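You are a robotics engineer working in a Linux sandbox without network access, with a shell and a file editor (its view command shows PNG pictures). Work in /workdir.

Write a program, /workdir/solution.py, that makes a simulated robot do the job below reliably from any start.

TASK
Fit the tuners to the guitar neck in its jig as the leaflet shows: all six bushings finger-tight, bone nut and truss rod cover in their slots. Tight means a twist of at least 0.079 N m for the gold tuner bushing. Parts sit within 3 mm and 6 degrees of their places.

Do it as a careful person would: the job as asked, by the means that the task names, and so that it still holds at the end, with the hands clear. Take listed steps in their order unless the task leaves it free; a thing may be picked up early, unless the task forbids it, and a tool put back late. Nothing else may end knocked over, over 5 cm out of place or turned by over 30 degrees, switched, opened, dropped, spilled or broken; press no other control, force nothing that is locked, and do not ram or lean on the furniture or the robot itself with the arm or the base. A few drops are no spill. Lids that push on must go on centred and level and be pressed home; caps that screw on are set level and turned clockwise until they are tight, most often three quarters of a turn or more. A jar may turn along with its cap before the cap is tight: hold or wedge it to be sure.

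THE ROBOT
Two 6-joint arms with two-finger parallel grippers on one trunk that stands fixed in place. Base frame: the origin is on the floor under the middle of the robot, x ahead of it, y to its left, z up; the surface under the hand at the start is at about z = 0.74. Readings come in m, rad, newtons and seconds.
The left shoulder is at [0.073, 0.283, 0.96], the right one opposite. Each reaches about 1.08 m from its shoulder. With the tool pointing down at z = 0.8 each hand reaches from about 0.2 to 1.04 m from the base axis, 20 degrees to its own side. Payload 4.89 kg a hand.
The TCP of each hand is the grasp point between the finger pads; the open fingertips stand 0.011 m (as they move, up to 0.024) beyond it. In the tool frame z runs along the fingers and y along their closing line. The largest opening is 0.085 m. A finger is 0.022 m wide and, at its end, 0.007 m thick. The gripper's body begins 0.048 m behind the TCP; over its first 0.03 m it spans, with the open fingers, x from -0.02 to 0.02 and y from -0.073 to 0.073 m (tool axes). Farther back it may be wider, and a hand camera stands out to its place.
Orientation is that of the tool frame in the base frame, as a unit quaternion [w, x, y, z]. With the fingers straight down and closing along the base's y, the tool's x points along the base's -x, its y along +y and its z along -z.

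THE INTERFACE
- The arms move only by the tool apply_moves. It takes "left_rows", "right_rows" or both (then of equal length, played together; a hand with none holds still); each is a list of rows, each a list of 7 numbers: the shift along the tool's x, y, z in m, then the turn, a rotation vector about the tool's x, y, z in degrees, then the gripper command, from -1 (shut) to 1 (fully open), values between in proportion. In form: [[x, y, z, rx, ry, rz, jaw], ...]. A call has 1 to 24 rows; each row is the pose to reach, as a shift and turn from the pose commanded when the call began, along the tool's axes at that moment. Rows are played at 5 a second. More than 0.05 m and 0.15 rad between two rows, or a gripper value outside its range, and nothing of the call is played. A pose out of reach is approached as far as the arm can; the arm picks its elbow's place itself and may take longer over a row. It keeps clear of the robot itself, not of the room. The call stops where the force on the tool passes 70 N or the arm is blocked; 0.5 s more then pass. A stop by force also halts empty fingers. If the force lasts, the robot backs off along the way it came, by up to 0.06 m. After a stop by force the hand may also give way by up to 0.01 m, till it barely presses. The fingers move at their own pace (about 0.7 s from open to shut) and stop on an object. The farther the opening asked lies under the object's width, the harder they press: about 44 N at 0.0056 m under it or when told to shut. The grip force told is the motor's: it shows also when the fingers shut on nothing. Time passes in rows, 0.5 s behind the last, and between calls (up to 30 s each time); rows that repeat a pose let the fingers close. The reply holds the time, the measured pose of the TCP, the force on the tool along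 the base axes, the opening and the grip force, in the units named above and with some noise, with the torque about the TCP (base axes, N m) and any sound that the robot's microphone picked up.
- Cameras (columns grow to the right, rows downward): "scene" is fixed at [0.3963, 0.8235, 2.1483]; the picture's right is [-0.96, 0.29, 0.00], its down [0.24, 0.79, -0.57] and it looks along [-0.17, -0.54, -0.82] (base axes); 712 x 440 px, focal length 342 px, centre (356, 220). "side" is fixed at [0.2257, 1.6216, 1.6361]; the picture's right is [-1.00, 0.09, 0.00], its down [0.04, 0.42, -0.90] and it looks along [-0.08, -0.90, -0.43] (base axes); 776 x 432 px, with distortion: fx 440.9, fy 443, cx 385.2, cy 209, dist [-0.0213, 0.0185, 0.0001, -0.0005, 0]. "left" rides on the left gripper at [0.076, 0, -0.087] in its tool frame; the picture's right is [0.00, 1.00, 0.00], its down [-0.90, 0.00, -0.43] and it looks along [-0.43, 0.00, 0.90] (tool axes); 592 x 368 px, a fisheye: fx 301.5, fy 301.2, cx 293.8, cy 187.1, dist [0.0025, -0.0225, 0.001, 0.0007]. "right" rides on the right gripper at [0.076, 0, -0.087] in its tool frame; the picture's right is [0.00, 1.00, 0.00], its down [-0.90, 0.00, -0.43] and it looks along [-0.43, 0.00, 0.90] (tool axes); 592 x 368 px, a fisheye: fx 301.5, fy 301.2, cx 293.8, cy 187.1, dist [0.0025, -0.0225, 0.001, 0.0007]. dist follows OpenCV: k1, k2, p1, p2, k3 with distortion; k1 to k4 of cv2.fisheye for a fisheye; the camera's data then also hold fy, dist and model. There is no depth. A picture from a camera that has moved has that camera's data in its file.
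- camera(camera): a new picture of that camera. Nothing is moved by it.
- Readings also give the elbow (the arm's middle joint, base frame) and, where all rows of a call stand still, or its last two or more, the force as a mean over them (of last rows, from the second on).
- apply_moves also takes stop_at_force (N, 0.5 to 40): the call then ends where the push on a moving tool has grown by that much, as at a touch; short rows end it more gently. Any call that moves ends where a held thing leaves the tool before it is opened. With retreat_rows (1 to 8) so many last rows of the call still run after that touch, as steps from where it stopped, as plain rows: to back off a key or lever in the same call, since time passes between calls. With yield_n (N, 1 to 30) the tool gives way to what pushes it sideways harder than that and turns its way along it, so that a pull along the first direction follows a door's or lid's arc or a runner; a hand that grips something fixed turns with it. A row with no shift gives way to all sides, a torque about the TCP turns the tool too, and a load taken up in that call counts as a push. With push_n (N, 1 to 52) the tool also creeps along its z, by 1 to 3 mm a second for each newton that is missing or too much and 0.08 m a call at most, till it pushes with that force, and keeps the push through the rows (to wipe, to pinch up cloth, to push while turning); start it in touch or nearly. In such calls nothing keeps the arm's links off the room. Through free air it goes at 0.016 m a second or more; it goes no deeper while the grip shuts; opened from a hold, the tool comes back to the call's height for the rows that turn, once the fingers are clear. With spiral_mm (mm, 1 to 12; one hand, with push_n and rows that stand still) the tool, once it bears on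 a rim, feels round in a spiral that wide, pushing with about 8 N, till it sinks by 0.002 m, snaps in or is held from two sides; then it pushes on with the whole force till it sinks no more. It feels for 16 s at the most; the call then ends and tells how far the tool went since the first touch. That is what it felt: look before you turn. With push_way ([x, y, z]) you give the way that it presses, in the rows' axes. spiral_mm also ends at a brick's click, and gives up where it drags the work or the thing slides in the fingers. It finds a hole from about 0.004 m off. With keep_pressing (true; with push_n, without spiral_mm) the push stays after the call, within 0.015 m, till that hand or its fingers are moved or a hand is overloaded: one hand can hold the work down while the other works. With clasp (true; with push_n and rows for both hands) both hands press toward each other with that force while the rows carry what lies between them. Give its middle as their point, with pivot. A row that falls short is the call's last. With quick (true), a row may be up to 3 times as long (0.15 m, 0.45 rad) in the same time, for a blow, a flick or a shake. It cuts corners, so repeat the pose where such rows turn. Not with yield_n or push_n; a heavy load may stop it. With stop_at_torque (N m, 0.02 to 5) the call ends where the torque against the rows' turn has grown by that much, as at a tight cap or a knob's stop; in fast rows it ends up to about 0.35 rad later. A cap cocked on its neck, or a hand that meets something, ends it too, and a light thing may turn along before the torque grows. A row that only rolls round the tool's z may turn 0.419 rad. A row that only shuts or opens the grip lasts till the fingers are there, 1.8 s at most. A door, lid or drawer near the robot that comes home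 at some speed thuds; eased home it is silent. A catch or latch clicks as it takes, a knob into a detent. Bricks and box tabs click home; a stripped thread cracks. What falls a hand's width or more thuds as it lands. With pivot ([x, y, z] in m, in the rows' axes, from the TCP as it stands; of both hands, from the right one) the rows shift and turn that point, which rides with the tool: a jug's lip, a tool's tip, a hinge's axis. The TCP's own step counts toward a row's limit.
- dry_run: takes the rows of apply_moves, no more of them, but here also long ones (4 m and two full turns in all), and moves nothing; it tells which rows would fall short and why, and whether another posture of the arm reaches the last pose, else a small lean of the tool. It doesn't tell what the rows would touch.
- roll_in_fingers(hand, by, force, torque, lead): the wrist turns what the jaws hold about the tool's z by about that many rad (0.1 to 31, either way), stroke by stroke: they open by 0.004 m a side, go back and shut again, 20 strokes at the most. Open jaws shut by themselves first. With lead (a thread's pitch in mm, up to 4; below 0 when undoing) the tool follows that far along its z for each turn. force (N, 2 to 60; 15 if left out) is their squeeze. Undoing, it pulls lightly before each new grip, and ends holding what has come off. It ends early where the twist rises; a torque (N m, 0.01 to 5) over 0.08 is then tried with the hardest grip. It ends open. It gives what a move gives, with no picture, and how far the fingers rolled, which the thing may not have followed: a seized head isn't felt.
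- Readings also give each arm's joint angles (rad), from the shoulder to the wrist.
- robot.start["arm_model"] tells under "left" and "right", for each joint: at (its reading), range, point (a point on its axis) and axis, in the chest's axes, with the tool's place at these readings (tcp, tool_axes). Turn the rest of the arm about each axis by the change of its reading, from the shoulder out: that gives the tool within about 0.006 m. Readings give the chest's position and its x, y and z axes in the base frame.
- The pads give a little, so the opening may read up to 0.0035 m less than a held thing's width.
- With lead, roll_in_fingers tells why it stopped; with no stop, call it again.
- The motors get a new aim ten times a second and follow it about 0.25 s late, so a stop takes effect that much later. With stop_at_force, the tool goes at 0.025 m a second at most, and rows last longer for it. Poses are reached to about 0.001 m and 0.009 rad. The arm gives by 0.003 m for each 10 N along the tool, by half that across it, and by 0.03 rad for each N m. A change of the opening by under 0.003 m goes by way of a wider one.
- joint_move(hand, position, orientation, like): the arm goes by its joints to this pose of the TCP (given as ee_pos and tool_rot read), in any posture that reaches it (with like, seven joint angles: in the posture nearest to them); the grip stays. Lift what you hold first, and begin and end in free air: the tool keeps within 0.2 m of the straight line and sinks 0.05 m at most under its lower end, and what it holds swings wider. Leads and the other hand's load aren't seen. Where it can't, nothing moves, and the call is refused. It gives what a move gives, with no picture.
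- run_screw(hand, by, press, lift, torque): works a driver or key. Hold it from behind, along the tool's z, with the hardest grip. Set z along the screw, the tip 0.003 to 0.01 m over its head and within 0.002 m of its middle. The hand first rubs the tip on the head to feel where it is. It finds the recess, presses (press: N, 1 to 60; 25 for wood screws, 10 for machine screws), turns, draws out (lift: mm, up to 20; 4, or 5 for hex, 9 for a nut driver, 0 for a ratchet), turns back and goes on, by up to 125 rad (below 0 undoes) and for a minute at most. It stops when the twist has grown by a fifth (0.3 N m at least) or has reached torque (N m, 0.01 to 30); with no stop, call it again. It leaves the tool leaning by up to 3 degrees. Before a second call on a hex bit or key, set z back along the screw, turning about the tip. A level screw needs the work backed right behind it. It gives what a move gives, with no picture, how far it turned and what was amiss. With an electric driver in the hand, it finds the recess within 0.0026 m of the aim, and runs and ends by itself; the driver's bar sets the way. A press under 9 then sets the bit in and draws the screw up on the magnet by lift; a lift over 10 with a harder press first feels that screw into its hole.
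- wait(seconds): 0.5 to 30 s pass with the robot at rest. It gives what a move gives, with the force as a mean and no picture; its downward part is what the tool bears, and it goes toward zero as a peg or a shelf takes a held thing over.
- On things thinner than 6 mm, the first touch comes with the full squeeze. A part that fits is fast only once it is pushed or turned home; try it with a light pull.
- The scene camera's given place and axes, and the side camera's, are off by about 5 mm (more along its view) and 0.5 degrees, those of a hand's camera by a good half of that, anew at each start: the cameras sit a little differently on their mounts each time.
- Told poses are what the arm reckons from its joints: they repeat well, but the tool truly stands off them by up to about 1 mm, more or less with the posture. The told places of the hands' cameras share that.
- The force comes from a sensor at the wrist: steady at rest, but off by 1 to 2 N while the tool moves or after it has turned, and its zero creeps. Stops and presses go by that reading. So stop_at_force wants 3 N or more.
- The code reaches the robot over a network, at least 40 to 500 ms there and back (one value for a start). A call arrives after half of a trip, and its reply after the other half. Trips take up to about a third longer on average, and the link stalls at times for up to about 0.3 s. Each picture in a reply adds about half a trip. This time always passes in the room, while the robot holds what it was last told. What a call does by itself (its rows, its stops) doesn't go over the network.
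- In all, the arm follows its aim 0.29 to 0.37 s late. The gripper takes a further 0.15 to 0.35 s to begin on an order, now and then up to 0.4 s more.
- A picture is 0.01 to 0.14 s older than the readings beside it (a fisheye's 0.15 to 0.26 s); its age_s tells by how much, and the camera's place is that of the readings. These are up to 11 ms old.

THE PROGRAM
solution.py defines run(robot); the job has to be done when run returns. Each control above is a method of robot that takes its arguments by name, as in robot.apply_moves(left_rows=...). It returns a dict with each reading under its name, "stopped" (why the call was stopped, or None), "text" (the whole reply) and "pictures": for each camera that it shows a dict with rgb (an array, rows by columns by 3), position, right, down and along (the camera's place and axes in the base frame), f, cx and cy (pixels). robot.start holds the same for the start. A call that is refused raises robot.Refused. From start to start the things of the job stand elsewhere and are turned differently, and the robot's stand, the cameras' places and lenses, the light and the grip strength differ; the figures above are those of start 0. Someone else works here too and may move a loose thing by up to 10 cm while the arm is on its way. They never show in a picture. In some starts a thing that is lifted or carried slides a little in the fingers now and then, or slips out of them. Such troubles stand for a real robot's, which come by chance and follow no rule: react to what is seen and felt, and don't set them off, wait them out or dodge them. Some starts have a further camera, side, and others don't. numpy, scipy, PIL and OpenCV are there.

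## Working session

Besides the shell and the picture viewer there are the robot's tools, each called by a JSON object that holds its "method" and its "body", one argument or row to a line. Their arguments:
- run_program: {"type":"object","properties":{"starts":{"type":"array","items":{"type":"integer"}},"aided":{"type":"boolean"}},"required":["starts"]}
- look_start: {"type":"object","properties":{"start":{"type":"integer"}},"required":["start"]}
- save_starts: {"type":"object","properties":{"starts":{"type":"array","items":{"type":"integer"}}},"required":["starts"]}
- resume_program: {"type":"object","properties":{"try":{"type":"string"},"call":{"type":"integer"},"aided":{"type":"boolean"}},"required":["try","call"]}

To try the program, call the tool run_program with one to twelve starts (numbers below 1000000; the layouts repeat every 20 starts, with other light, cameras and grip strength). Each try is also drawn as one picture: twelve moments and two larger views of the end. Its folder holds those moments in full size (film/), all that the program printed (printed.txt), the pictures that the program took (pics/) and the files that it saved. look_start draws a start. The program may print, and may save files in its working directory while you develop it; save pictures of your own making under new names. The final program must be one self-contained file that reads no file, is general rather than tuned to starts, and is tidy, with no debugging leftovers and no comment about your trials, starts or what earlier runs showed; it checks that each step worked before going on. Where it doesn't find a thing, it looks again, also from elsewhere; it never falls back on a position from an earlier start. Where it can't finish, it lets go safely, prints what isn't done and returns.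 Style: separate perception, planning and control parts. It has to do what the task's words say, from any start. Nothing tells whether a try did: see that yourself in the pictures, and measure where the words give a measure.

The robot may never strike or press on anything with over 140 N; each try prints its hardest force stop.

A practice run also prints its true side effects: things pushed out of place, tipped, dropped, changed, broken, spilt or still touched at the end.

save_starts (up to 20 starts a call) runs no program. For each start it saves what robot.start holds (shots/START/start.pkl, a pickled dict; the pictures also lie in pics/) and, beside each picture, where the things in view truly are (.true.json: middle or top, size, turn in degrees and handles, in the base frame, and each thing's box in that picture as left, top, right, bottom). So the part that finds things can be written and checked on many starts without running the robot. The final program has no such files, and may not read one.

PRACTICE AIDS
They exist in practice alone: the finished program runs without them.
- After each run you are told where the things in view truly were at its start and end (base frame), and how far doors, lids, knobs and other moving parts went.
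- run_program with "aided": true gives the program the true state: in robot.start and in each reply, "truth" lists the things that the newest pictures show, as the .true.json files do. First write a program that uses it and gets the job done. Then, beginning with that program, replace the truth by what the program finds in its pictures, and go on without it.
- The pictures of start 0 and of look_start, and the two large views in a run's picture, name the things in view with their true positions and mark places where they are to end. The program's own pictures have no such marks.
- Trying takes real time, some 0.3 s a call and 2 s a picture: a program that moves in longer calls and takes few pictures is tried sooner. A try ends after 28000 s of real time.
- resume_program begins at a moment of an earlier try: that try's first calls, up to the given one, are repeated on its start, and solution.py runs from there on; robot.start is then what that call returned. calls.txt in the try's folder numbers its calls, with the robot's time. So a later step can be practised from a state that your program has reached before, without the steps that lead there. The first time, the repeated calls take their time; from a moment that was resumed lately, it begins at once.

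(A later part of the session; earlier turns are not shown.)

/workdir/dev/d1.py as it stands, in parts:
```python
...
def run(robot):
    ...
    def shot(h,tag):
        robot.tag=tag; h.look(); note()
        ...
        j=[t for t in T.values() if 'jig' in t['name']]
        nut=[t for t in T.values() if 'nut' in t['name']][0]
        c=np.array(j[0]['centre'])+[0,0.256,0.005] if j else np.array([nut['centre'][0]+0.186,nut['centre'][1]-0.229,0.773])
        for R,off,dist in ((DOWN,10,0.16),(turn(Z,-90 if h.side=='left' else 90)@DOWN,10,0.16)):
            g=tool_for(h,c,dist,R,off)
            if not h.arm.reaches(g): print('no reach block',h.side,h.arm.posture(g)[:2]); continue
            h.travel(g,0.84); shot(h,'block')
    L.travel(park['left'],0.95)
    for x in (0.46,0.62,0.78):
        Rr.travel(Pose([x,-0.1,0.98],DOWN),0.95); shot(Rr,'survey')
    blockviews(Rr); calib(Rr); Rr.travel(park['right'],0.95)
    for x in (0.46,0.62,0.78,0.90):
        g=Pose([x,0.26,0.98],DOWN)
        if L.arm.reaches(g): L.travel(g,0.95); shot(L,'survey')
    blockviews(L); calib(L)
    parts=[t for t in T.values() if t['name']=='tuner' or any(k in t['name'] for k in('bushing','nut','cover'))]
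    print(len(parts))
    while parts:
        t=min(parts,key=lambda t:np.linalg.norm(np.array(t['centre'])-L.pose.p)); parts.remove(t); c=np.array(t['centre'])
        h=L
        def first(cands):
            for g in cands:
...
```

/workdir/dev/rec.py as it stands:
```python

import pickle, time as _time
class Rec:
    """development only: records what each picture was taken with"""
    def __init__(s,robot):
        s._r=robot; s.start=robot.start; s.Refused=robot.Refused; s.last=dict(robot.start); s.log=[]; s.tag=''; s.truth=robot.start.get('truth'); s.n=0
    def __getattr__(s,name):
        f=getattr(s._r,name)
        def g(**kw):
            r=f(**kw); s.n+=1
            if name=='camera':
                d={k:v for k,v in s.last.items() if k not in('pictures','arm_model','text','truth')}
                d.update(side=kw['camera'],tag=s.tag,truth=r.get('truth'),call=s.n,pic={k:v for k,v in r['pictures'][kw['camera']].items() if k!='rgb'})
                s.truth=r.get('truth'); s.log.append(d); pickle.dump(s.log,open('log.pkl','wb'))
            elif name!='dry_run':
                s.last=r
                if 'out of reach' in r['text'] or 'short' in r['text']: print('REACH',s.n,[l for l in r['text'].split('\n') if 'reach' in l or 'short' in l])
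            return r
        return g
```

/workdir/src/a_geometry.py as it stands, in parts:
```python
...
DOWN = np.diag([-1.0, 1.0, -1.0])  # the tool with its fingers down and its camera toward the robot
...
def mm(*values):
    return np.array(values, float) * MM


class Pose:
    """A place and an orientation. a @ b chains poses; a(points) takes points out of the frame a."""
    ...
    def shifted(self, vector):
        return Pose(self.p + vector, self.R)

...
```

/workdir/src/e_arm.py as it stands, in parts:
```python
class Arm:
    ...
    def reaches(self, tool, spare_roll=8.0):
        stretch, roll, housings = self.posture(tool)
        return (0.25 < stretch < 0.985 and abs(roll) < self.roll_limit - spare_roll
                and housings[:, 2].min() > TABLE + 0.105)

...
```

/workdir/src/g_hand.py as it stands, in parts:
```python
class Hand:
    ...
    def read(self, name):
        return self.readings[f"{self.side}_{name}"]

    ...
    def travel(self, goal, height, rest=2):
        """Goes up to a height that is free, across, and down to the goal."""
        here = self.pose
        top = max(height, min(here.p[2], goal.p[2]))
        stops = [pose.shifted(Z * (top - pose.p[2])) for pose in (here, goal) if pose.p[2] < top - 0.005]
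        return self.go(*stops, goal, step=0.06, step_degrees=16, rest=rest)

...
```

View /workdir/tmp/a.png

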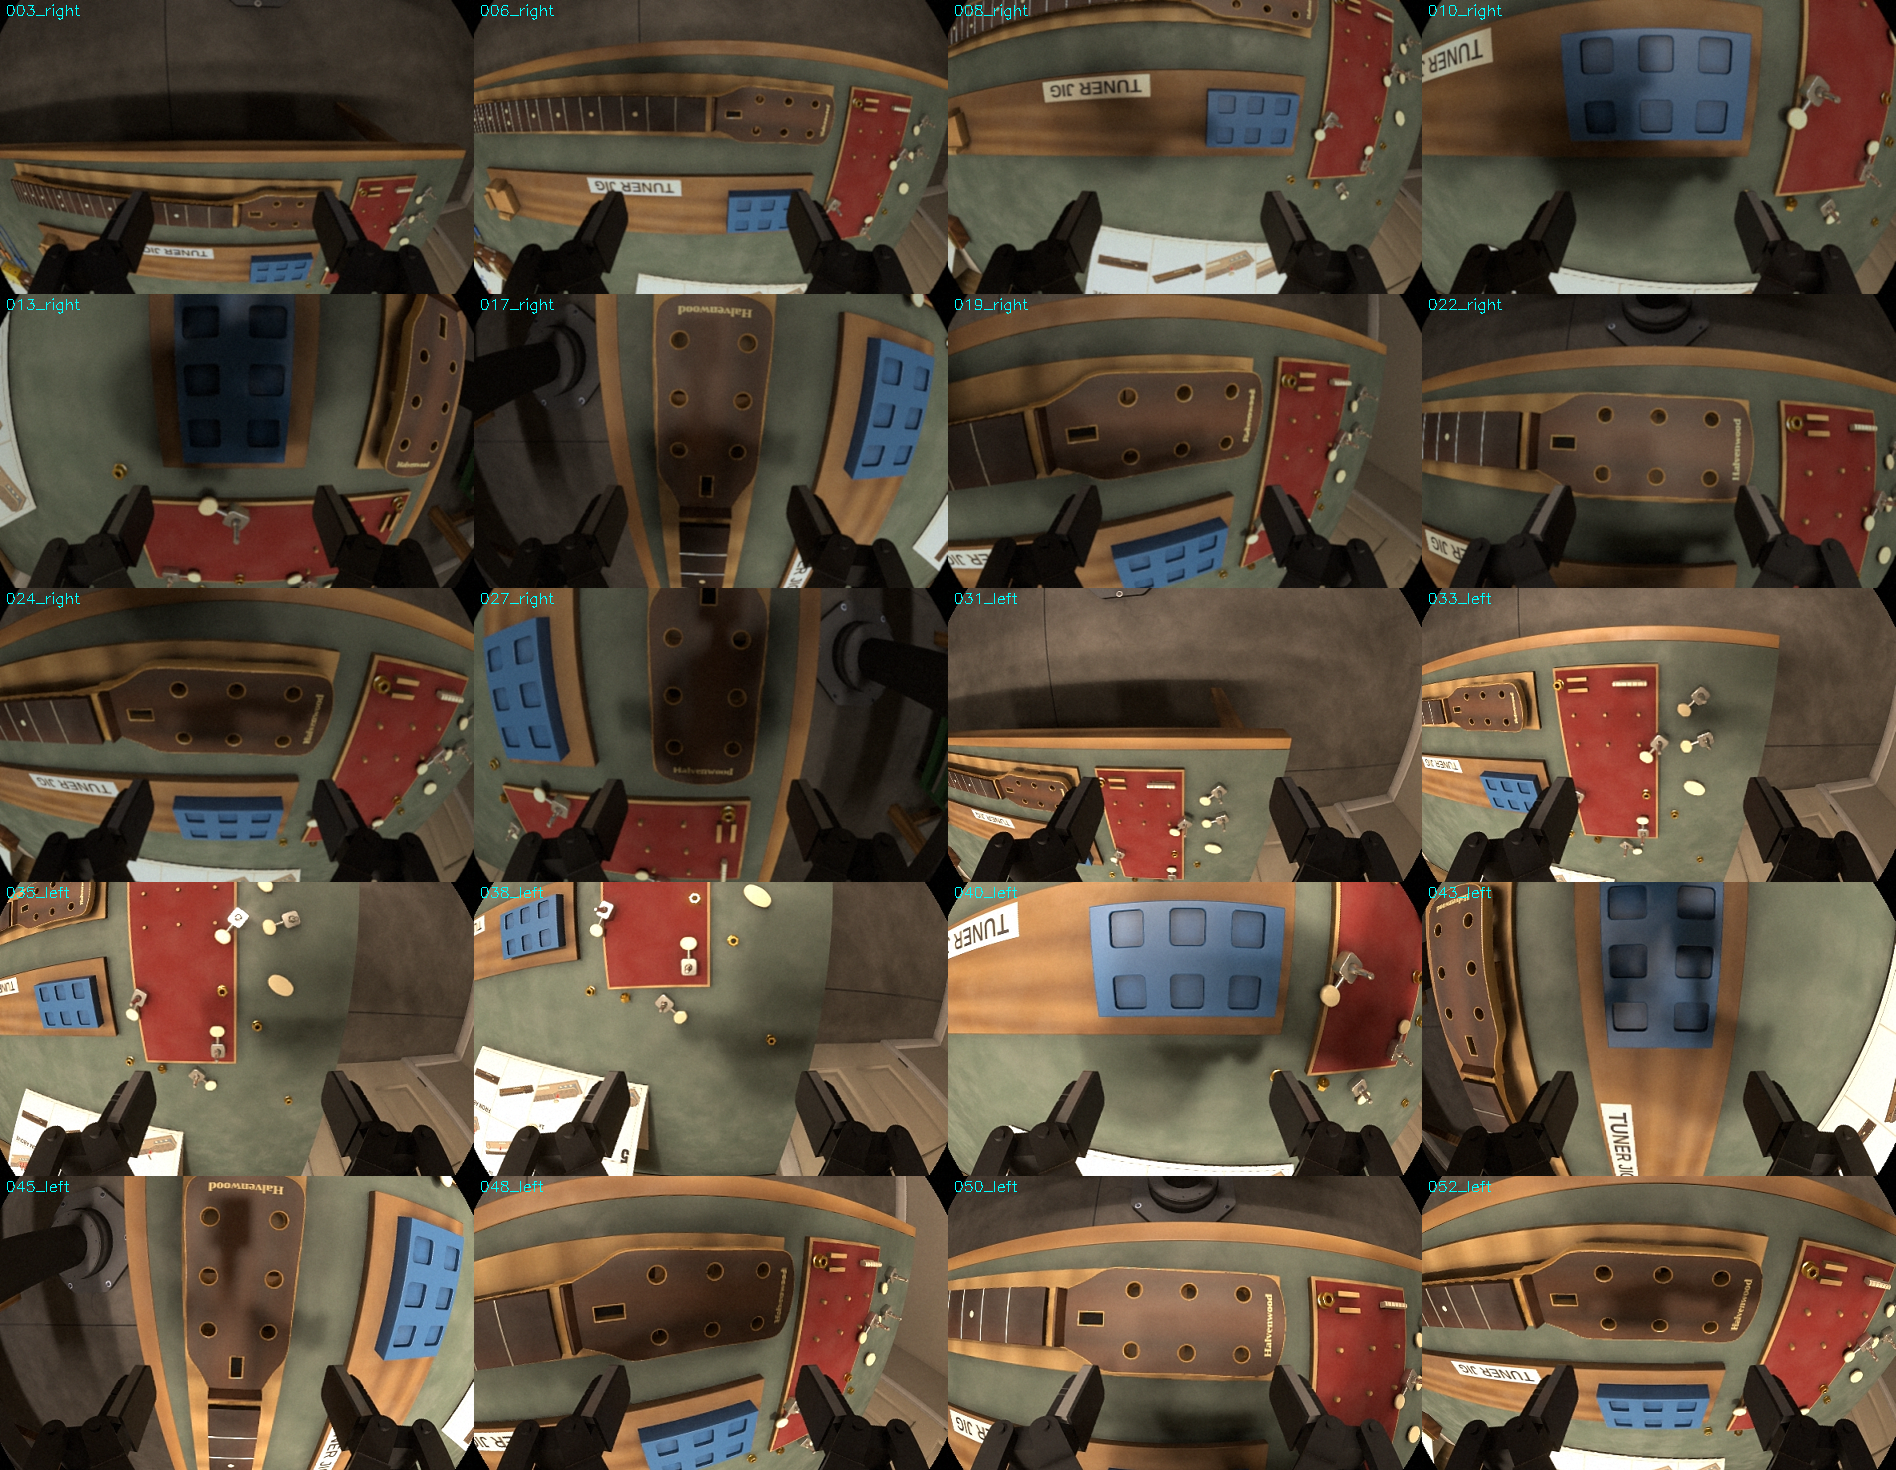

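```bash
cd /workdir && python - <<'E'
s=open('dev/d1.py').read()
s=s.replace("""    for x in (0.46,0.62,0.78):
        Rr.travel(Pose([x,-0.1,0.98],DOWN),0.95); shot(Rr,'survey')""","""    nut=[t for t in T.values() if 'nut' in t['name']][0]; tx,ty=nut['centre'][0]+0.136,nut['centre'][1]-0.036
    for x in (tx-0.15,tx-0.01,tx+0.13):
        g=Pose([x,ty-0.25,0.98],DOWN)
        while not Rr.arm.reaches(g): g=g.shifted(mm(-10,-5,0))
        Rr.travel(g,0.95); shot(Rr,'survey')""")
s=s.replace("""    for x in (0.46,0.62,0.78,0.90):
        g=Pose([x,0.26,0.98],DOWN)
        if L.arm.reaches(g): L.travel(g,0.95); shot(L,'survey')""","""    for x in (tx-0.15,tx-0.01,tx+0.13):
        g=Pose([x,ty+0.06,0.98],DOWN)
        while not L.arm.reaches(g): g=g.shifted(mm(-10,5,0))
        L.travel(g,0.95); shot(L,'survey')""")
open('dev/d1.py','w').write(s)
E
cat src/a_geometry.py src/c_view.py src/e_arm.py src/g_hand.py dev/rec.py dev/d1.py > solution.py
```

```text
(no output)
```

{"method": "run_program", "body": {
  "starts": [21,22,23,24,25,26,27,28,29,30,31,32],
  "aided": true
}}

```text
start 21: the program ran to its end; ended at 132 s after 99 calls; force stops 0; side effects: none; picture: runs/008_start21/film.png
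truly, at the start (base frame, m): maple guitar neck middle [0.519, -0.21, 0.776], turned -90.0 degrees; tuner middle [0.758, 0.277, 0.77], turned 38.0 degrees; tuner middle [0.621, 0.27, 0.77], turned 101.0 degrees; tuner middle [0.844, 0.304, 0.75], turned -74.0 degrees; tuner middle [0.847, 0.355, 0.76], turned 162.0 degrees; tuner middle [0.526, 0.131, 0.751], turned 92.0 degrees; tuner middle [0.581, 0.206, 0.77], turned 65.0 degrees; slotted bone nut middle [0.514, 0.273, 0.758], turned 0.0 degrees; cream truss rod cover middle [0.461, 0.19, 0.745], turned -17.0 degrees; gold tuner bushing middle [0.607, 0.308, 0.755], turned -136.0 degrees; gold tuner bushing middle [0.599, 0.136, 0.745], turned -98.0 degrees; gold tuner bushing middle [0.968, 0.224, 0.745], turned -178.0 degrees; gold tuner bushing middle [0.668, 0.318, 0.745], turned 16.0 degrees; gold tuner bushing middle [0.611, -0.03, 0.745], turned 169.0 degrees; gold tuner bushing middle [0.757, 0.341, 0.745], turned 73.0 degrees; neck board middle [0.518, -0.216, 0.752], turned -90.0 degrees
truly, at the end (base frame, m): maple guitar neck middle [0.519, -0.21, 0.776], turned -90.0 degrees; tuner middle [0.758, 0.277, 0.77], turned 38.0 degrees; tuner middle [0.621, 0.27, 0.77], turned 101.0 degrees; tuner middle [0.844, 0.304, 0.75], turned -74.0 degrees; tuner middle [0.847, 0.355, 0.76], turned 162.0 degrees; tuner middle [0.526, 0.131, 0.751], turned 92.0 degrees; tuner middle [0.581, 0.206, 0.77], turned 65.0 degrees; slotted bone nut middle [0.514, 0.273, 0.758], turned 0.0 degrees; cream truss rod cover middle [0.461, 0.19, 0.745], turned -17.0 degrees; gold tuner bushing middle [0.607, 0.308, 0.755], turned -136.0 degrees; gold tuner bushing middle [0.599, 0.136, 0.745], turned -98.0 degrees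; gold tuner bushing middle [0.968, 0.224, 0.745], turned -178.0 degrees; gold tuner bushing middle [0.668, 0.318, 0.745], turned 16.0 degrees; gold tuner bushing middle [0.611, -0.03, 0.745], turned 169.0 degrees; gold tuner bushing middle [0.757, 0.341, 0.745], turned 73.0 degrees; tuner jig middle [0.7, -0.212, 0.768], turned -90.0 degrees
14
time 132.1

start 22: the program ran to its end; ended at 160 s after 99 calls; force stops 0; side effects: none; picture: runs/008_start22/film.png
truly, at the start (base frame, m): maple guitar neck middle [0.493, -0.387, 0.776], turned -91.0 degrees; tuner middle [0.723, 0.272, 0.76], turned 75.0 degrees; tuner middle [0.759, 0.008, 0.76], turned -116.0 degrees; tuner middle [0.555, 0.234, 0.762], turned -138.0 degrees; tuner middle [0.464, 0.074, 0.771], turned -137.0 degrees; tuner middle [0.467, 0.268, 0.76], turned -129.0 degrees; tuner middle [0.75, -0.094, 0.76], turned 103.0 degrees; slotted bone nut middle [0.464, 0.173, 0.758], turned 0.0 degrees; cream truss rod cover middle [0.679, 0.051, 0.745], turned -161.0 degrees; gold tuner bushing middle [0.91, 0.162, 0.745], turned -161.0 degrees; gold tuner bushing middle [0.532, 0.168, 0.755], turned -56.0 degrees; gold tuner bushing middle [0.607, 0.238, 0.745], turned 35.0 degrees; gold tuner bushing middle [0.406, 0.092, 0.745], turned 38.0 degrees; gold tuner bushing middle [0.735, 0.155, 0.755], turned -109.0 degrees; gold tuner bushing middle [0.427, 0.172, 0.747], turned 81.0 degrees; tuner jig middle [0.65, -0.312, 0.768], turned -90.0 degrees
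truly, at the end (base frame, m): maple guitar neck middle [0.493, -0.387, 0.776], turned -91.0 degrees; tuner middle [0.723, 0.272, 0.76], turned 75.0 degrees; tuner middle [0.759, 0.008, 0.76], turned -116.0 degrees; tuner middle [0.555, 0.234, 0.762], turned -138.0 degrees; tuner middle [0.464, 0.074, 0.771], turned -137.0 degrees; tuner middle [0.467, 0.268, 0.76], turned -129.0 degrees; tuner middle [0.75, -0.094, 0.76], turned 103.0 degrees; slotted bone nut middle [0.464, 0.173, 0.758], turned 0.0 degrees; cream truss rod cover middle [0.679, 0.051, 0.745], turned -161.0 degrees; gold tuner bushing middle [0.91, 0.162, 0.745], turned -161.0 degrees; gold tuner bushing middle [0.532, 0.168, 0.755], turned -56.0 degrees; gold tuner bushing middle [0.607, 0.238, 0.745], turned 35.0 degrees; gold tuner bushing middle [0.406, 0.092, 0.745], turned 38.0 degrees; gold tuner bushing middle [0.735, 0.155, 0.755], turned -109.0 degrees; gold tuner bushing middle [0.427, 0.172, 0.747], turned 81.0 degrees; red tuner board middle [0.6, 0.137, 0.749], turned -90.0 degrees
14
time 158.8

start 23: the program ran to its end; ended at 132 s after 97 calls; force stops 0; side effects: none; picture: runs/008_start23/film.png
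truly, at the start (base frame, m): maple guitar neck middle [0.662, -0.204, 0.776], turned -92.0 degrees; tuner middle [0.796, 0.317, 0.763], turned 44.0 degrees; tuner middle [0.573, 0.295, 0.76], turned 160.0 degrees; tuner middle [0.773, 0.248, 0.77], turned 150.0 degrees; tuner middle [0.652, 0.291, 0.77], turned -13.0 degrees; tuner middle [0.714, 0.338, 0.76], turned -156.0 degrees; tuner middle [0.844, 0.387, 0.76], turned -178.0 degrees; slotted bone nut middle [0.614, 0.273, 0.758], turned 0.0 degrees; cream truss rod cover middle [0.566, 0.224, 0.745], turned -179.0 degrees; gold tuner bushing middle [0.64, 0.367, 0.745], turned -133.0 degrees; gold tuner bushing middle [0.573, -0.063, 0.745], turned -2.0 degrees; gold tuner bushing middle [0.898, 0.327, 0.745], turned 30.0 degrees; neck board middle [0.661, -0.21, 0.752], turned -92.0 degrees; red tuner board middle [0.75, 0.237, 0.749], turned -90.0 degrees; tuner jig middle [0.8, -0.212, 0.768], turned -90.0 degrees
truly, at the end (base frame, m): maple guitar neck middle [0.662, -0.204, 0.776], turned -92.0 degrees; tuner middle [0.796, 0.317, 0.763], turned 44.0 degrees; tuner middle [0.573, 0.295, 0.76], turned 160.0 degrees; tuner middle [0.773, 0.248, 0.77], turned 150.0 degrees; tuner middle [0.652, 0.291, 0.77], turned -13.0 degrees; tuner middle [0.714, 0.338, 0.76], turned -156.0 degrees; tuner middle [0.844, 0.387, 0.76], turned -178.0 degrees; slotted bone nut middle [0.614, 0.273, 0.758], turned 0.0 degrees; cream truss rod cover middle [0.566, 0.224, 0.745], turned -179.0 degrees; gold tuner bushing middle [0.64, 0.367, 0.745], turned -133.0 degrees; gold tuner bushing middle [0.89, 0.137, 0.745], turned -51.0 degrees; gold tuner bushing middle [0.573, -0.063, 0.745], turned -2.0 degrees; gold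 tuner bushing middle [0.898, 0.327, 0.745], turned 30.0 degrees; gold tuner bushing middle [0.972, 0.256, 0.745], turned 19.0 degrees; red tuner board middle [0.75, 0.237, 0.749], turned -90.0 degrees
no reach block right (np.float64(0.99865248852428), np.float64(22.054617019239497))
14
time 131.6

start 24: the program ran to its end; ended at 132 s after 99 calls; force stops 0; side effects: none; picture: runs/008_start24/film.png
truly, at the start (base frame, m): maple guitar neck middle [0.563, -0.238, 0.776], turned -89.0 degrees; tuner middle [0.807, 0.39, 0.76], turned 7.0 degrees; tuner middle [0.577, 0.216, 0.77], turned 82.0 degrees; tuner middle [0.653, 0.228, 0.77], turned 87.0 degrees; tuner middle [0.747, 0.423, 0.76], turned -94.0 degrees; tuner middle [0.603, 0.319, 0.77], turned -107.0 degrees; tuner middle [0.791, 0.019, 0.76], turned 13.0 degrees; slotted bone nut middle [0.514, 0.323, 0.758], turned 0.0 degrees; cream truss rod cover middle [0.549, 0.418, 0.745], turned 30.0 degrees; gold tuner bushing middle [0.471, 0.227, 0.745], turned 53.0 degrees; gold tuner bushing middle [0.801, 0.219, 0.755], turned -71.0 degrees; gold tuner bushing middle [0.817, 0.293, 0.747], turned -86.0 degrees; gold tuner bushing middle [0.506, 0.218, 0.755], turned 54.0 degrees; gold tuner bushing middle [0.616, 0.174, 0.745], turned -171.0 degrees; gold tuner bushing middle [0.668, 0.425, 0.745], turned -115.0 degrees; red tuner board middle [0.65, 0.287, 0.749], turned -90.0 degrees
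truly, at the end (base frame, m): maple guitar neck middle [0.563, -0.238, 0.776], turned -89.0 degrees; tuner middle [0.807, 0.39, 0.76], turned 7.0 degrees; tuner middle [0.577, 0.216, 0.77], turned 82.0 degrees; tuner middle [0.739, 0.246, 0.77], turned 93.0 degrees; tuner middle [0.747, 0.423, 0.76], turned -94.0 degrees; tuner middle [0.603, 0.319, 0.77], turned -107.0 degrees; tuner middle [0.791, 0.019, 0.76], turned 13.0 degrees; slotted bone nut middle [0.514, 0.323, 0.758], turned 0.0 degrees; cream truss rod cover middle [0.549, 0.418, 0.745], turned 30.0 degrees; gold tuner bushing middle [0.471, 0.227, 0.745], turned 53.0 degrees; gold tuner bushing middle [0.801, 0.219, 0.755], turned -71.0 degrees; gold tuner bushing middle [0.817, 0.293, 0.747], turned -86.0 degrees; gold tuner bushing middle [0.506, 0.218, 0.755], turned 54.0 degrees; gold tuner bushing middle [0.616, 0.174, 0.745], turned -171.0 degrees; tuner leaflet middle [0.955, -0.032, 0.873], turned -95.0 degrees; tuner jig middle [0.7, -0.162, 0.768], turned -90.0 degrees
14
time 131.9

start 25: the program ran to its end; ended at 111 s after 99 calls; force stops 0; side effects: none; picture: runs/008_start25/film.png
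truly, at the start (base frame, m): maple guitar neck middle [0.562, -0.33, 0.776], turned -92.0 degrees; tuner middle [0.85, 0.093, 0.76], turned -169.0 degrees; tuner middle [0.613, 0.244, 0.76], turned -161.0 degrees; tuner middle [0.803, 0.019, 0.76], turned -146.0 degrees; tuner middle [0.682, 0.14, 0.77], turned 88.0 degrees; tuner middle [0.687, 0.093, 0.77], turned -130.0 degrees; tuner middle [0.679, 0.233, 0.762], turned 160.0 degrees; slotted bone nut middle [0.514, 0.173, 0.758], turned 0.0 degrees; cream truss rod cover middle [0.56, 0.257, 0.745], turned 178.0 degrees; gold tuner bushing middle [0.569, 0.077, 0.755], turned -167.0 degrees; gold tuner bushing middle [0.474, -0.054, 0.745], turned 96.0 degrees; gold tuner bushing middle [0.478, 0.183, 0.745], turned -90.0 degrees; gold tuner bushing middle [0.823, 0.199, 0.745], turned -123.0 degrees; gold tuner bushing middle [0.615, 0.072, 0.755], turned -80.0 degrees; gold tuner bushing middle [0.504, 0.25, 0.745], turned -98.0 degrees; tuner jig middle [0.7, -0.312, 0.768], turned -90.0 degrees
truly, at the end (base frame, m): maple guitar neck middle [0.562, -0.33, 0.776], turned -92.0 degrees; tuner middle [0.85, 0.093, 0.76], turned -169.0 degrees; tuner middle [0.613, 0.244, 0.76], turned -161.0 degrees; tuner middle [0.803, 0.019, 0.76], turned -146.0 degrees; tuner middle [0.682, 0.14, 0.77], turned 88.0 degrees; tuner middle [0.687, 0.093, 0.77], turned -130.0 degrees; tuner middle [0.679, 0.233, 0.762], turned 160.0 degrees; slotted bone nut middle [0.514, 0.173, 0.758], turned 0.0 degrees; cream truss rod cover middle [0.56, 0.257, 0.745], turned 178.0 degrees; gold tuner bushing middle [0.569, 0.077, 0.755], turned -167.0 degrees; gold tuner bushing middle [0.474, -0.054, 0.745], turned 96.0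 degrees; gold tuner bushing middle [0.478, 0.183, 0.745], turned -90.0 degrees; gold tuner bushing middle [0.823, 0.199, 0.745], turned -123.0 degrees; gold tuner bushing middle [0.615, 0.072, 0.755], turned -80.0 degrees; gold tuner bushing middle [0.504, 0.25, 0.745], turned -98.0 degrees; red tuner board middle [0.65, 0.137, 0.749], turned -90.0 degrees
14
time 111.2

start 26: the program ran to its end; ended at 120 s after 99 calls; force stops 0; side effects: none; picture: runs/008_start26/film.png
truly, at the start (base frame, m): maple guitar neck middle [0.563, -0.214, 0.776], turned -90.0 degrees; tuner middle [0.597, 0.333, 0.77], turned 175.0 degrees; tuner middle [0.869, 0.345, 0.76], turned 5.0 degrees; tuner middle [0.747, 0.389, 0.76], turned 159.0 degrees; tuner middle [0.744, 0.29, 0.77], turned 21.0 degrees; tuner middle [0.502, 0.4, 0.76], turned 166.0 degrees; tuner middle [0.85, 0.359, 0.75], turned -70.0 degrees; slotted bone nut middle [0.514, 0.323, 0.758], turned 0.0 degrees; cream truss rod cover middle [0.512, 0.215, 0.755], turned 91.0 degrees; gold tuner bushing middle [0.913, 0.311, 0.745], turned -41.0 degrees; gold tuner bushing middle [0.475, 0.074, 0.745], turned 127.0 degrees; gold tuner bushing middle [0.463, -0.08, 0.745], turned -99.0 degrees; gold tuner bushing middle [0.509, 0.273, 0.755], turned -68.0 degrees; gold tuner bushing middle [0.612, 0.197, 0.745], turned 30.0 degrees; gold tuner bushing middle [0.472, 0.181, 0.745], turned 164.0 degrees; neck board middle [0.562, -0.22, 0.752], turned -90.0 degrees
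truly, at the end (base frame, m): maple guitar neck middle [0.563, -0.214, 0.776], turned -90.0 degrees; tuner middle [0.597, 0.333, 0.77], turned 175.0 degrees; tuner middle [0.869, 0.345, 0.76], turned 5.0 degrees; tuner middle [0.747, 0.389, 0.76], turned 159.0 degrees; tuner middle [0.744, 0.29, 0.77], turned 21.0 degrees; tuner middle [0.502, 0.4, 0.76], turned 166.0 degrees; tuner middle [0.85, 0.359, 0.75], turned -70.0 degrees; slotted bone nut middle [0.514, 0.323, 0.758], turned 0.0 degrees; cream truss rod cover middle [0.512, 0.215, 0.755], turned 91.0 degrees; gold tuner bushing middle [0.913, 0.311, 0.745], turned -41.0 degrees; gold tuner bushing middle [0.475, 0.074, 0.745], turned 127.0 degrees; gold tuner bushing middle [0.463, -0.08, 0.745], turned -99.0 degrees; gold tuner bushing middle [0.509, 0.273, 0.755], turned -68.0 degrees; gold tuner bushing middle [0.472, 0.181, 0.745], turned 164.0 degrees; neck board middle [0.562, -0.22, 0.752], turned -90.0 degrees; tuner jig middle [0.7, -0.162, 0.768], turned -90.0 degrees
14
time 120.0

start 27: the program ran to its end; ended at 132 s after 99 calls; force stops 0; side effects: none; picture: runs/008_start27/film.png
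truly, at the start (base frame, m): maple guitar neck middle [0.65, -0.265, 0.776], turned -88.0 degrees; tuner middle [0.604, 0.186, 0.772], turned -148.0 degrees; tuner middle [0.931, 0.274, 0.76], turned -174.0 degrees; tuner middle [0.75, 0.178, 0.77], turned 175.0 degrees; tuner middle [0.865, 0.38, 0.76], turned 87.0 degrees; tuner middle [0.901, 0.078, 0.76], turned 27.0 degrees; tuner middle [0.809, 0.197, 0.77], turned -131.0 degrees; slotted bone nut middle [0.614, 0.273, 0.758], turned 0.0 degrees; cream truss rod cover middle [0.67, 0.366, 0.745], turned -41.0 degrees; gold tuner bushing middle [0.87, 0.284, 0.755], turned 107.0 degrees; gold tuner bushing middle [0.951, 0.36, 0.745], turned 101.0 degrees; gold tuner bushing middle [0.719, 0.34, 0.745], turned -154.0 degrees; gold tuner bushing middle [0.558, 0.022, 0.745], turned 27.0 degrees; gold tuner bushing middle [0.902, 0.152, 0.745], turned 170.0 degrees; gold tuner bushing middle [0.942, 0.193, 0.745], turned 29.0 degrees; red tuner board middle [0.75, 0.237, 0.749], turned -90.0 degrees
truly, at the end (base frame, m): maple guitar neck middle [0.65, -0.265, 0.776], turned -88.0 degrees; tuner middle [0.604, 0.186, 0.772], turned -148.0 degrees; tuner middle [0.931, 0.274, 0.76], turned -174.0 degrees; tuner middle [0.75, 0.178, 0.77], turned 175.0 degrees; tuner middle [0.865, 0.38, 0.76], turned 87.0 degrees; tuner middle [0.901, 0.078, 0.76], turned 27.0 degrees; tuner middle [0.809, 0.197, 0.77], turned -131.0 degrees; slotted bone nut middle [0.614, 0.273, 0.758], turned 0.0 degrees; cream truss rod cover middle [0.67, 0.366, 0.745], turned -41.0 degrees; gold tuner bushing middle [0.87, 0.284, 0.755], turned 107.0 degrees; gold tuner bushing middle [0.951, 0.36, 0.745], turned 101.0 degrees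; gold tuner bushing middle [0.719, 0.34, 0.745], turned -154.0 degrees; gold tuner bushing middle [0.558, 0.022, 0.745], turned 27.0 degrees; gold tuner bushing middle [0.902, 0.152, 0.745], turned 170.0 degrees; gold tuner bushing middle [0.942, 0.193, 0.745], turned 29.0 degrees; red tuner board middle [0.75, 0.237, 0.749], turned -90.0 degrees
no reach block right (np.float64(0.997751045681703), np.float64(22.100191075643767))
14
time 131.3

start 28: the program ran to its end; ended at 114 s after 93 calls; force stops 0; side effects: none; picture: runs/008_start28/film.png
truly, at the start (base frame, m): maple guitar neck middle [0.568, -0.448, 0.776], turned -90.0 degrees; tuner middle [0.529, 0.136, 0.76], turned 179.0 degrees; tuner middle [0.641, 0.227, 0.76], turned -130.0 degrees; tuner middle [0.726, 0.167, 0.763], turned -37.0 degrees; tuner middle [0.799, 0.111, 0.77], turned 29.0 degrees; tuner middle [0.888, -0.05, 0.76], turned -2.0 degrees; tuner middle [0.893, 0.084, 0.76], turned 95.0 degrees; slotted bone nut middle [0.564, 0.123, 0.758], turned 0.0 degrees; cream truss rod cover middle [0.514, -0.045, 0.745], turned -110.0 degrees; gold tuner bushing middle [0.58, 0.256, 0.745], turned 105.0 degrees; gold tuner bushing middle [0.928, 0.166, 0.745], turned -144.0 degrees; gold tuner bushing middle [0.977, 0.206, 0.745], turned 46.0 degrees; gold tuner bushing middle [0.727, 0.003, 0.745], turned -54.0 degrees; gold tuner bushing middle [0.66, -0.002, 0.745], turned 83.0 degrees; gold tuner bushing middle [0.66, -0.073, 0.745], turned -111.0 degrees; red tuner board middle [0.7, 0.087, 0.749], turned -90.0 degrees
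truly, at the end (base frame, m): maple guitar neck middle [0.568, -0.448, 0.776], turned -90.0 degrees; tuner middle [0.529, 0.136, 0.76], turned 179.0 degrees; tuner middle [0.641, 0.227, 0.76], turned -130.0 degrees; tuner middle [0.726, 0.167, 0.763], turned -37.0 degrees; tuner middle [0.799, 0.111, 0.77], turned 29.0 degrees; tuner middle [0.888, -0.05, 0.76], turned -2.0 degrees; tuner middle [0.893, 0.084, 0.76], turned 95.0 degrees; slotted bone nut middle [0.564, 0.123, 0.758], turned 0.0 degrees; cream truss rod cover middle [0.514, -0.045, 0.745], turned -110.0 degrees; gold tuner bushing middle [0.58, 0.256, 0.745], turned 105.0 degrees; gold tuner bushing middle [0.928, 0.166, 0.745], turned -144.0 degrees; gold tuner bushing middle [0.977, 0.206, 0.745], turned 46.0 degrees; gold tuner bushing middle [0.727, 0.003, 0.745], turned -54.0 degrees; gold tuner bushing middle [0.66, -0.002, 0.745], turned 83.0 degrees; gold tuner bushing middle [0.66, -0.073, 0.745], turned -111.0 degrees; red tuner board middle [0.7, 0.087, 0.749], turned -90.0 degrees
no reach block left (np.float64(0.9869855722623889), np.float64(-27.00409929042179))
no reach calib left (np.float64(0.9923638939273186), np.float64(-48.14442959402191))
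no reach calib left (np.float64(0.9926413509716817), np.float64(-31.4705334007659))
14
time 113.7

start 29: the program ran to its end; ended at 154 s after 99 calls; force stops 0; side effects: none; picture: runs/008_start29/film.png
truly, at the start (base frame, m): maple guitar neck middle [0.517, -0.345, 0.776], turned -91.0 degrees; tuner middle [0.573, 0.211, 0.77], turned -160.0 degrees; tuner middle [0.458, 0.262, 0.76], turned -71.0 degrees; tuner middle [0.631, 0.247, 0.76], turned 155.0 degrees; tuner middle [0.698, 0.262, 0.76], turned 164.0 degrees; tuner middle [0.774, 0.225, 0.76], turned 81.0 degrees; tuner middle [0.788, 0.085, 0.75], turned -71.0 degrees; slotted bone nut middle [0.464, 0.173, 0.758], turned 0.0 degrees; cream truss rod cover middle [0.43, 0.157, 0.747], turned -154.0 degrees; gold tuner bushing middle [0.88, 0.114, 0.745], turned 91.0 degrees; gold tuner bushing middle [0.421, -0.144, 0.745], turned -121.0 degrees; gold tuner bushing middle [0.413, 0.11, 0.745], turned -21.0 degrees; gold tuner bushing middle [0.766, 0.157, 0.747], turned -89.0 degrees; gold tuner bushing middle [0.764, -0.1, 0.745], turned -10.0 degrees; gold tuner bushing middle [0.442, 0.068, 0.755], turned -43.0 degrees; tuner jig middle [0.65, -0.312, 0.768], turned -90.0 degrees
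truly, at the end (base frame, m): maple guitar neck middle [0.517, -0.345, 0.776], turned -91.0 degrees; tuner middle [0.573, 0.211, 0.77], turned -160.0 degrees; tuner middle [0.458, 0.262, 0.76], turned -71.0 degrees; tuner middle [0.631, 0.247, 0.76], turned 155.0 degrees; tuner middle [0.698, 0.262, 0.76], turned 164.0 degrees; tuner middle [0.774, 0.225, 0.76], turned 81.0 degrees; tuner middle [0.788, 0.085, 0.75], turned -71.0 degrees; slotted bone nut middle [0.464, 0.173, 0.758], turned 0.0 degrees; cream truss rod cover middle [0.43, 0.157, 0.747], turned -154.0 degrees; gold tuner bushing middle [0.88, 0.114, 0.745], turned 91.0 degrees; gold tuner bushing middle [0.421, -0.144, 0.745], turned -121.0 degrees; gold tuner bushing middle [0.413, 0.11, 0.745], turned -21.0 degrees; gold tuner bushing middle [0.766, 0.157, 0.747], turned -89.0 degrees; gold tuner bushing middle [0.764, -0.1, 0.745], turned -10.0 degrees; gold tuner bushing middle [0.442, 0.068, 0.755], turned -43.0 degrees; tuner jig middle [0.65, -0.312, 0.768], turned -90.0 degrees
14
time 153.7

start 30: the program ran to its end; ended at 111 s after 99 calls; force stops 0; side effects: none; picture: runs/008_start30/film.png
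truly, at the start (base frame, m): maple guitar neck middle [0.504, -0.333, 0.776], turned -92.0 degrees; tuner middle [0.553, 0.229, 0.771], turned 128.0 degrees; tuner middle [0.817, 0.135, 0.76], turned 119.0 degrees; tuner middle [0.751, 0.09, 0.762], turned 19.0 degrees; tuner middle [0.773, 0.207, 0.76], turned 5.0 degrees; tuner middle [0.725, 0.254, 0.77], turned 159.0 degrees; tuner middle [0.495, 0.309, 0.76], turned 19.0 degrees; slotted bone nut middle [0.464, 0.223, 0.758], turned 0.0 degrees; cream truss rod cover middle [0.411, -0.002, 0.745], turned -175.0 degrees; gold tuner bushing middle [0.678, 0.138, 0.755], turned 12.0 degrees; gold tuner bushing middle [0.403, 0.202, 0.745], turned -34.0 degrees; gold tuner bushing middle [0.448, 0.097, 0.745], turned 0.0 degrees; gold tuner bushing middle [0.632, 0.289, 0.745], turned 128.0 degrees; gold tuner bushing middle [0.496, 0.158, 0.755], turned -174.0 degrees; gold tuner bushing middle [0.414, 0.132, 0.745], turned -95.0 degrees; red tuner board middle [0.6, 0.187, 0.749], turned -90.0 degrees
truly, at the end (base frame, m): maple guitar neck middle [0.504, -0.333, 0.776], turned -92.0 degrees; tuner middle [0.553, 0.229, 0.771], turned 128.0 degrees; tuner middle [0.817, 0.135, 0.76], turned 119.0 degrees; tuner middle [0.751, 0.09, 0.762], turned 19.0 degrees; tuner middle [0.773, 0.207, 0.76], turned 5.0 degrees; tuner middle [0.666, 0.183, 0.77], turned 162.0 degrees; tuner middle [0.495, 0.309, 0.76], turned 19.0 degrees; slotted bone nut middle [0.464, 0.223, 0.758], turned 0.0 degrees; cream truss rod cover middle [0.411, -0.002, 0.745], turned -175.0 degrees; gold tuner bushing middle [0.678, 0.138, 0.755], turned 12.0 degrees; gold tuner bushing middle [0.448, 0.097, 0.745], turned 0.0 degrees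; gold tuner bushing middle [0.632, 0.289, 0.745], turned 128.0 degrees; gold tuner bushing middle [0.496, 0.158, 0.755], turned -174.0 degrees; gold tuner bushing middle [0.414, 0.132, 0.745], turned -95.0 degrees; red tuner board middle [0.6, 0.187, 0.749], turned -90.0 degrees; neck board middle [0.504, -0.339, 0.752], turned -92.0 degrees
14
time 110.4

start 31: the program ran to its end; ended at 125 s after 99 calls; force stops 0; side effects: none; picture: runs/008_start31/film.png
truly, at the start (base frame, m): maple guitar neck middle [0.525, -0.213, 0.776], turned -90.0 degrees; tuner middle [0.652, 0.306, 0.77], turned -109.0 degrees; tuner middle [0.838, 0.231, 0.76], turned -105.0 degrees; tuner middle [0.604, 0.187, 0.771], turned -128.0 degrees; tuner middle [0.832, 0.326, 0.75], turned -63.0 degrees; tuner middle [0.687, 0.374, 0.76], turned 27.0 degrees; tuner middle [0.551, 0.376, 0.76], turned -145.0 degrees; slotted bone nut middle [0.514, 0.273, 0.758], turned 0.0 degrees; cream truss rod cover middle [0.514, 0.202, 0.757], turned -90.0 degrees; gold tuner bushing middle [0.555, 0.177, 0.755], turned 179.0 degrees; gold tuner bushing middle [0.607, 0.104, 0.745], turned -58.0 degrees; gold tuner bushing middle [0.558, 0.334, 0.745], turned 104.0 degrees; gold tuner bushing middle [0.494, 0.333, 0.745], turned 71.0 degrees; gold tuner bushing middle [0.814, 0.154, 0.745], turned -13.0 degrees; gold tuner bushing middle [0.789, 0.09, 0.745], turned -73.0 degrees; tuner jig middle [0.7, -0.212, 0.768], turned -90.0 degrees
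truly, at the end (base frame, m): maple guitar neck middle [0.525, -0.213, 0.776], turned -90.0 degrees; tuner middle [0.652, 0.306, 0.77], turned -109.0 degrees; tuner middle [0.838, 0.231, 0.76], turned -105.0 degrees; tuner middle [0.604, 0.187, 0.771], turned -128.0 degrees; tuner middle [0.832, 0.326, 0.75], turned -63.0 degrees; tuner middle [0.687, 0.374, 0.76], turned 27.0 degrees; tuner middle [0.551, 0.376, 0.76], turned -145.0 degrees; slotted bone nut middle [0.514, 0.273, 0.758], turned 0.0 degrees; cream truss rod cover middle [0.514, 0.202, 0.757], turned -90.0 degrees; gold tuner bushing middle [0.555, 0.177, 0.755], turned 179.0 degrees; gold tuner bushing middle [0.607, 0.104, 0.745], turned -58.0 degrees; gold tuner bushing middle [0.814, 0.154, 0.745], turned -13.0 degrees; gold tuner bushing middle [0.789, 0.09, 0.745], turned -73.0 degrees; red tuner board middle [0.65, 0.237, 0.749], turned -90.0 degrees; tuner jig middle [0.7, -0.212, 0.768], turned -90.0 degrees; tuner leaflet middle [1.032, -0.165, 0.873], turned -94.0 degrees
14
time 125.0

start 32: the program ran to its end; ended at 132 s after 93 calls; force stops 0; side effects: none; picture: runs/008_start32/film.png
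truly, at the start (base frame, m): maple guitar neck middle [0.654, -0.316, 0.776], turned -92.0 degrees; tuner middle [0.778, 0.195, 0.77], turned -25.0 degrees; tuner middle [0.84, 0.246, 0.76], turned -96.0 degrees; tuner middle [0.752, 0.064, 0.77], turned 25.0 degrees; tuner middle [0.907, -0.004, 0.76], turned -107.0 degrees; tuner middle [0.923, 0.06, 0.763], turned -157.0 degrees; tuner middle [0.932, 0.136, 0.763], turned 94.0 degrees; slotted bone nut middle [0.614, 0.173, 0.758], turned 0.0 degrees; cream truss rod cover middle [0.634, 0.088, 0.756], turned 148.0 degrees; gold tuner bushing middle [0.567, -0.052, 0.745], turned -23.0 degrees; gold tuner bushing middle [0.568, -0.151, 0.745], turned -80.0 degrees; gold tuner bushing middle [0.682, 0.245, 0.745], turned -46.0 degrees; gold tuner bushing middle [0.73, 0.244, 0.745], turned -159.0 degrees; gold tuner bushing middle [0.837, 0.132, 0.755], turned 170.0 degrees; gold tuner bushing middle [0.657, 0.339, 0.745], turned 14.0 degrees; neck board middle [0.653, -0.322, 0.752], turned -92.0 degrees
truly, at the end (base frame, m): maple guitar neck middle [0.654, -0.316, 0.776], turned -92.0 degrees; tuner middle [0.778, 0.195, 0.77], turned -25.0 degrees; tuner middle [0.84, 0.246, 0.76], turned -96.0 degrees; tuner middle [0.752, 0.064, 0.77], turned 25.0 degrees; tuner middle [0.907, -0.004, 0.76], turned -107.0 degrees; tuner middle [0.923, 0.06, 0.763], turned -157.0 degrees; tuner middle [0.932, 0.136, 0.763], turned 94.0 degrees; slotted bone nut middle [0.614, 0.173, 0.758], turned 0.0 degrees; cream truss rod cover middle [0.634, 0.088, 0.756], turned 148.0 degrees; gold tuner bushing middle [0.567, -0.052, 0.745], turned -23.0 degrees; gold tuner bushing middle [0.568, -0.151, 0.745], turned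 -80.0 degrees; gold tuner bushing middle [0.682, 0.245, 0.745], turned -46.0 degrees; gold tuner bushing middle [0.73, 0.244, 0.745], turned -159.0 degrees; gold tuner bushing middle [0.837, 0.132, 0.755], turned 170.0 degrees; gold tuner bushing middle [0.657, 0.339, 0.745], turned 14.0 degrees; red tuner board middle [0.75, 0.137, 0.749], turned -90.0 degrees
no reach block left (np.float64(1.0065063450238505), np.float64(-22.786539733072498))
no reach block left (np.float64(0.9875294737254033), np.float64(63.11435444752046))
no reach calib left (np.float64(0.9885739275454468), np.float64(-21.744098874299127))
14
time 131.9
```

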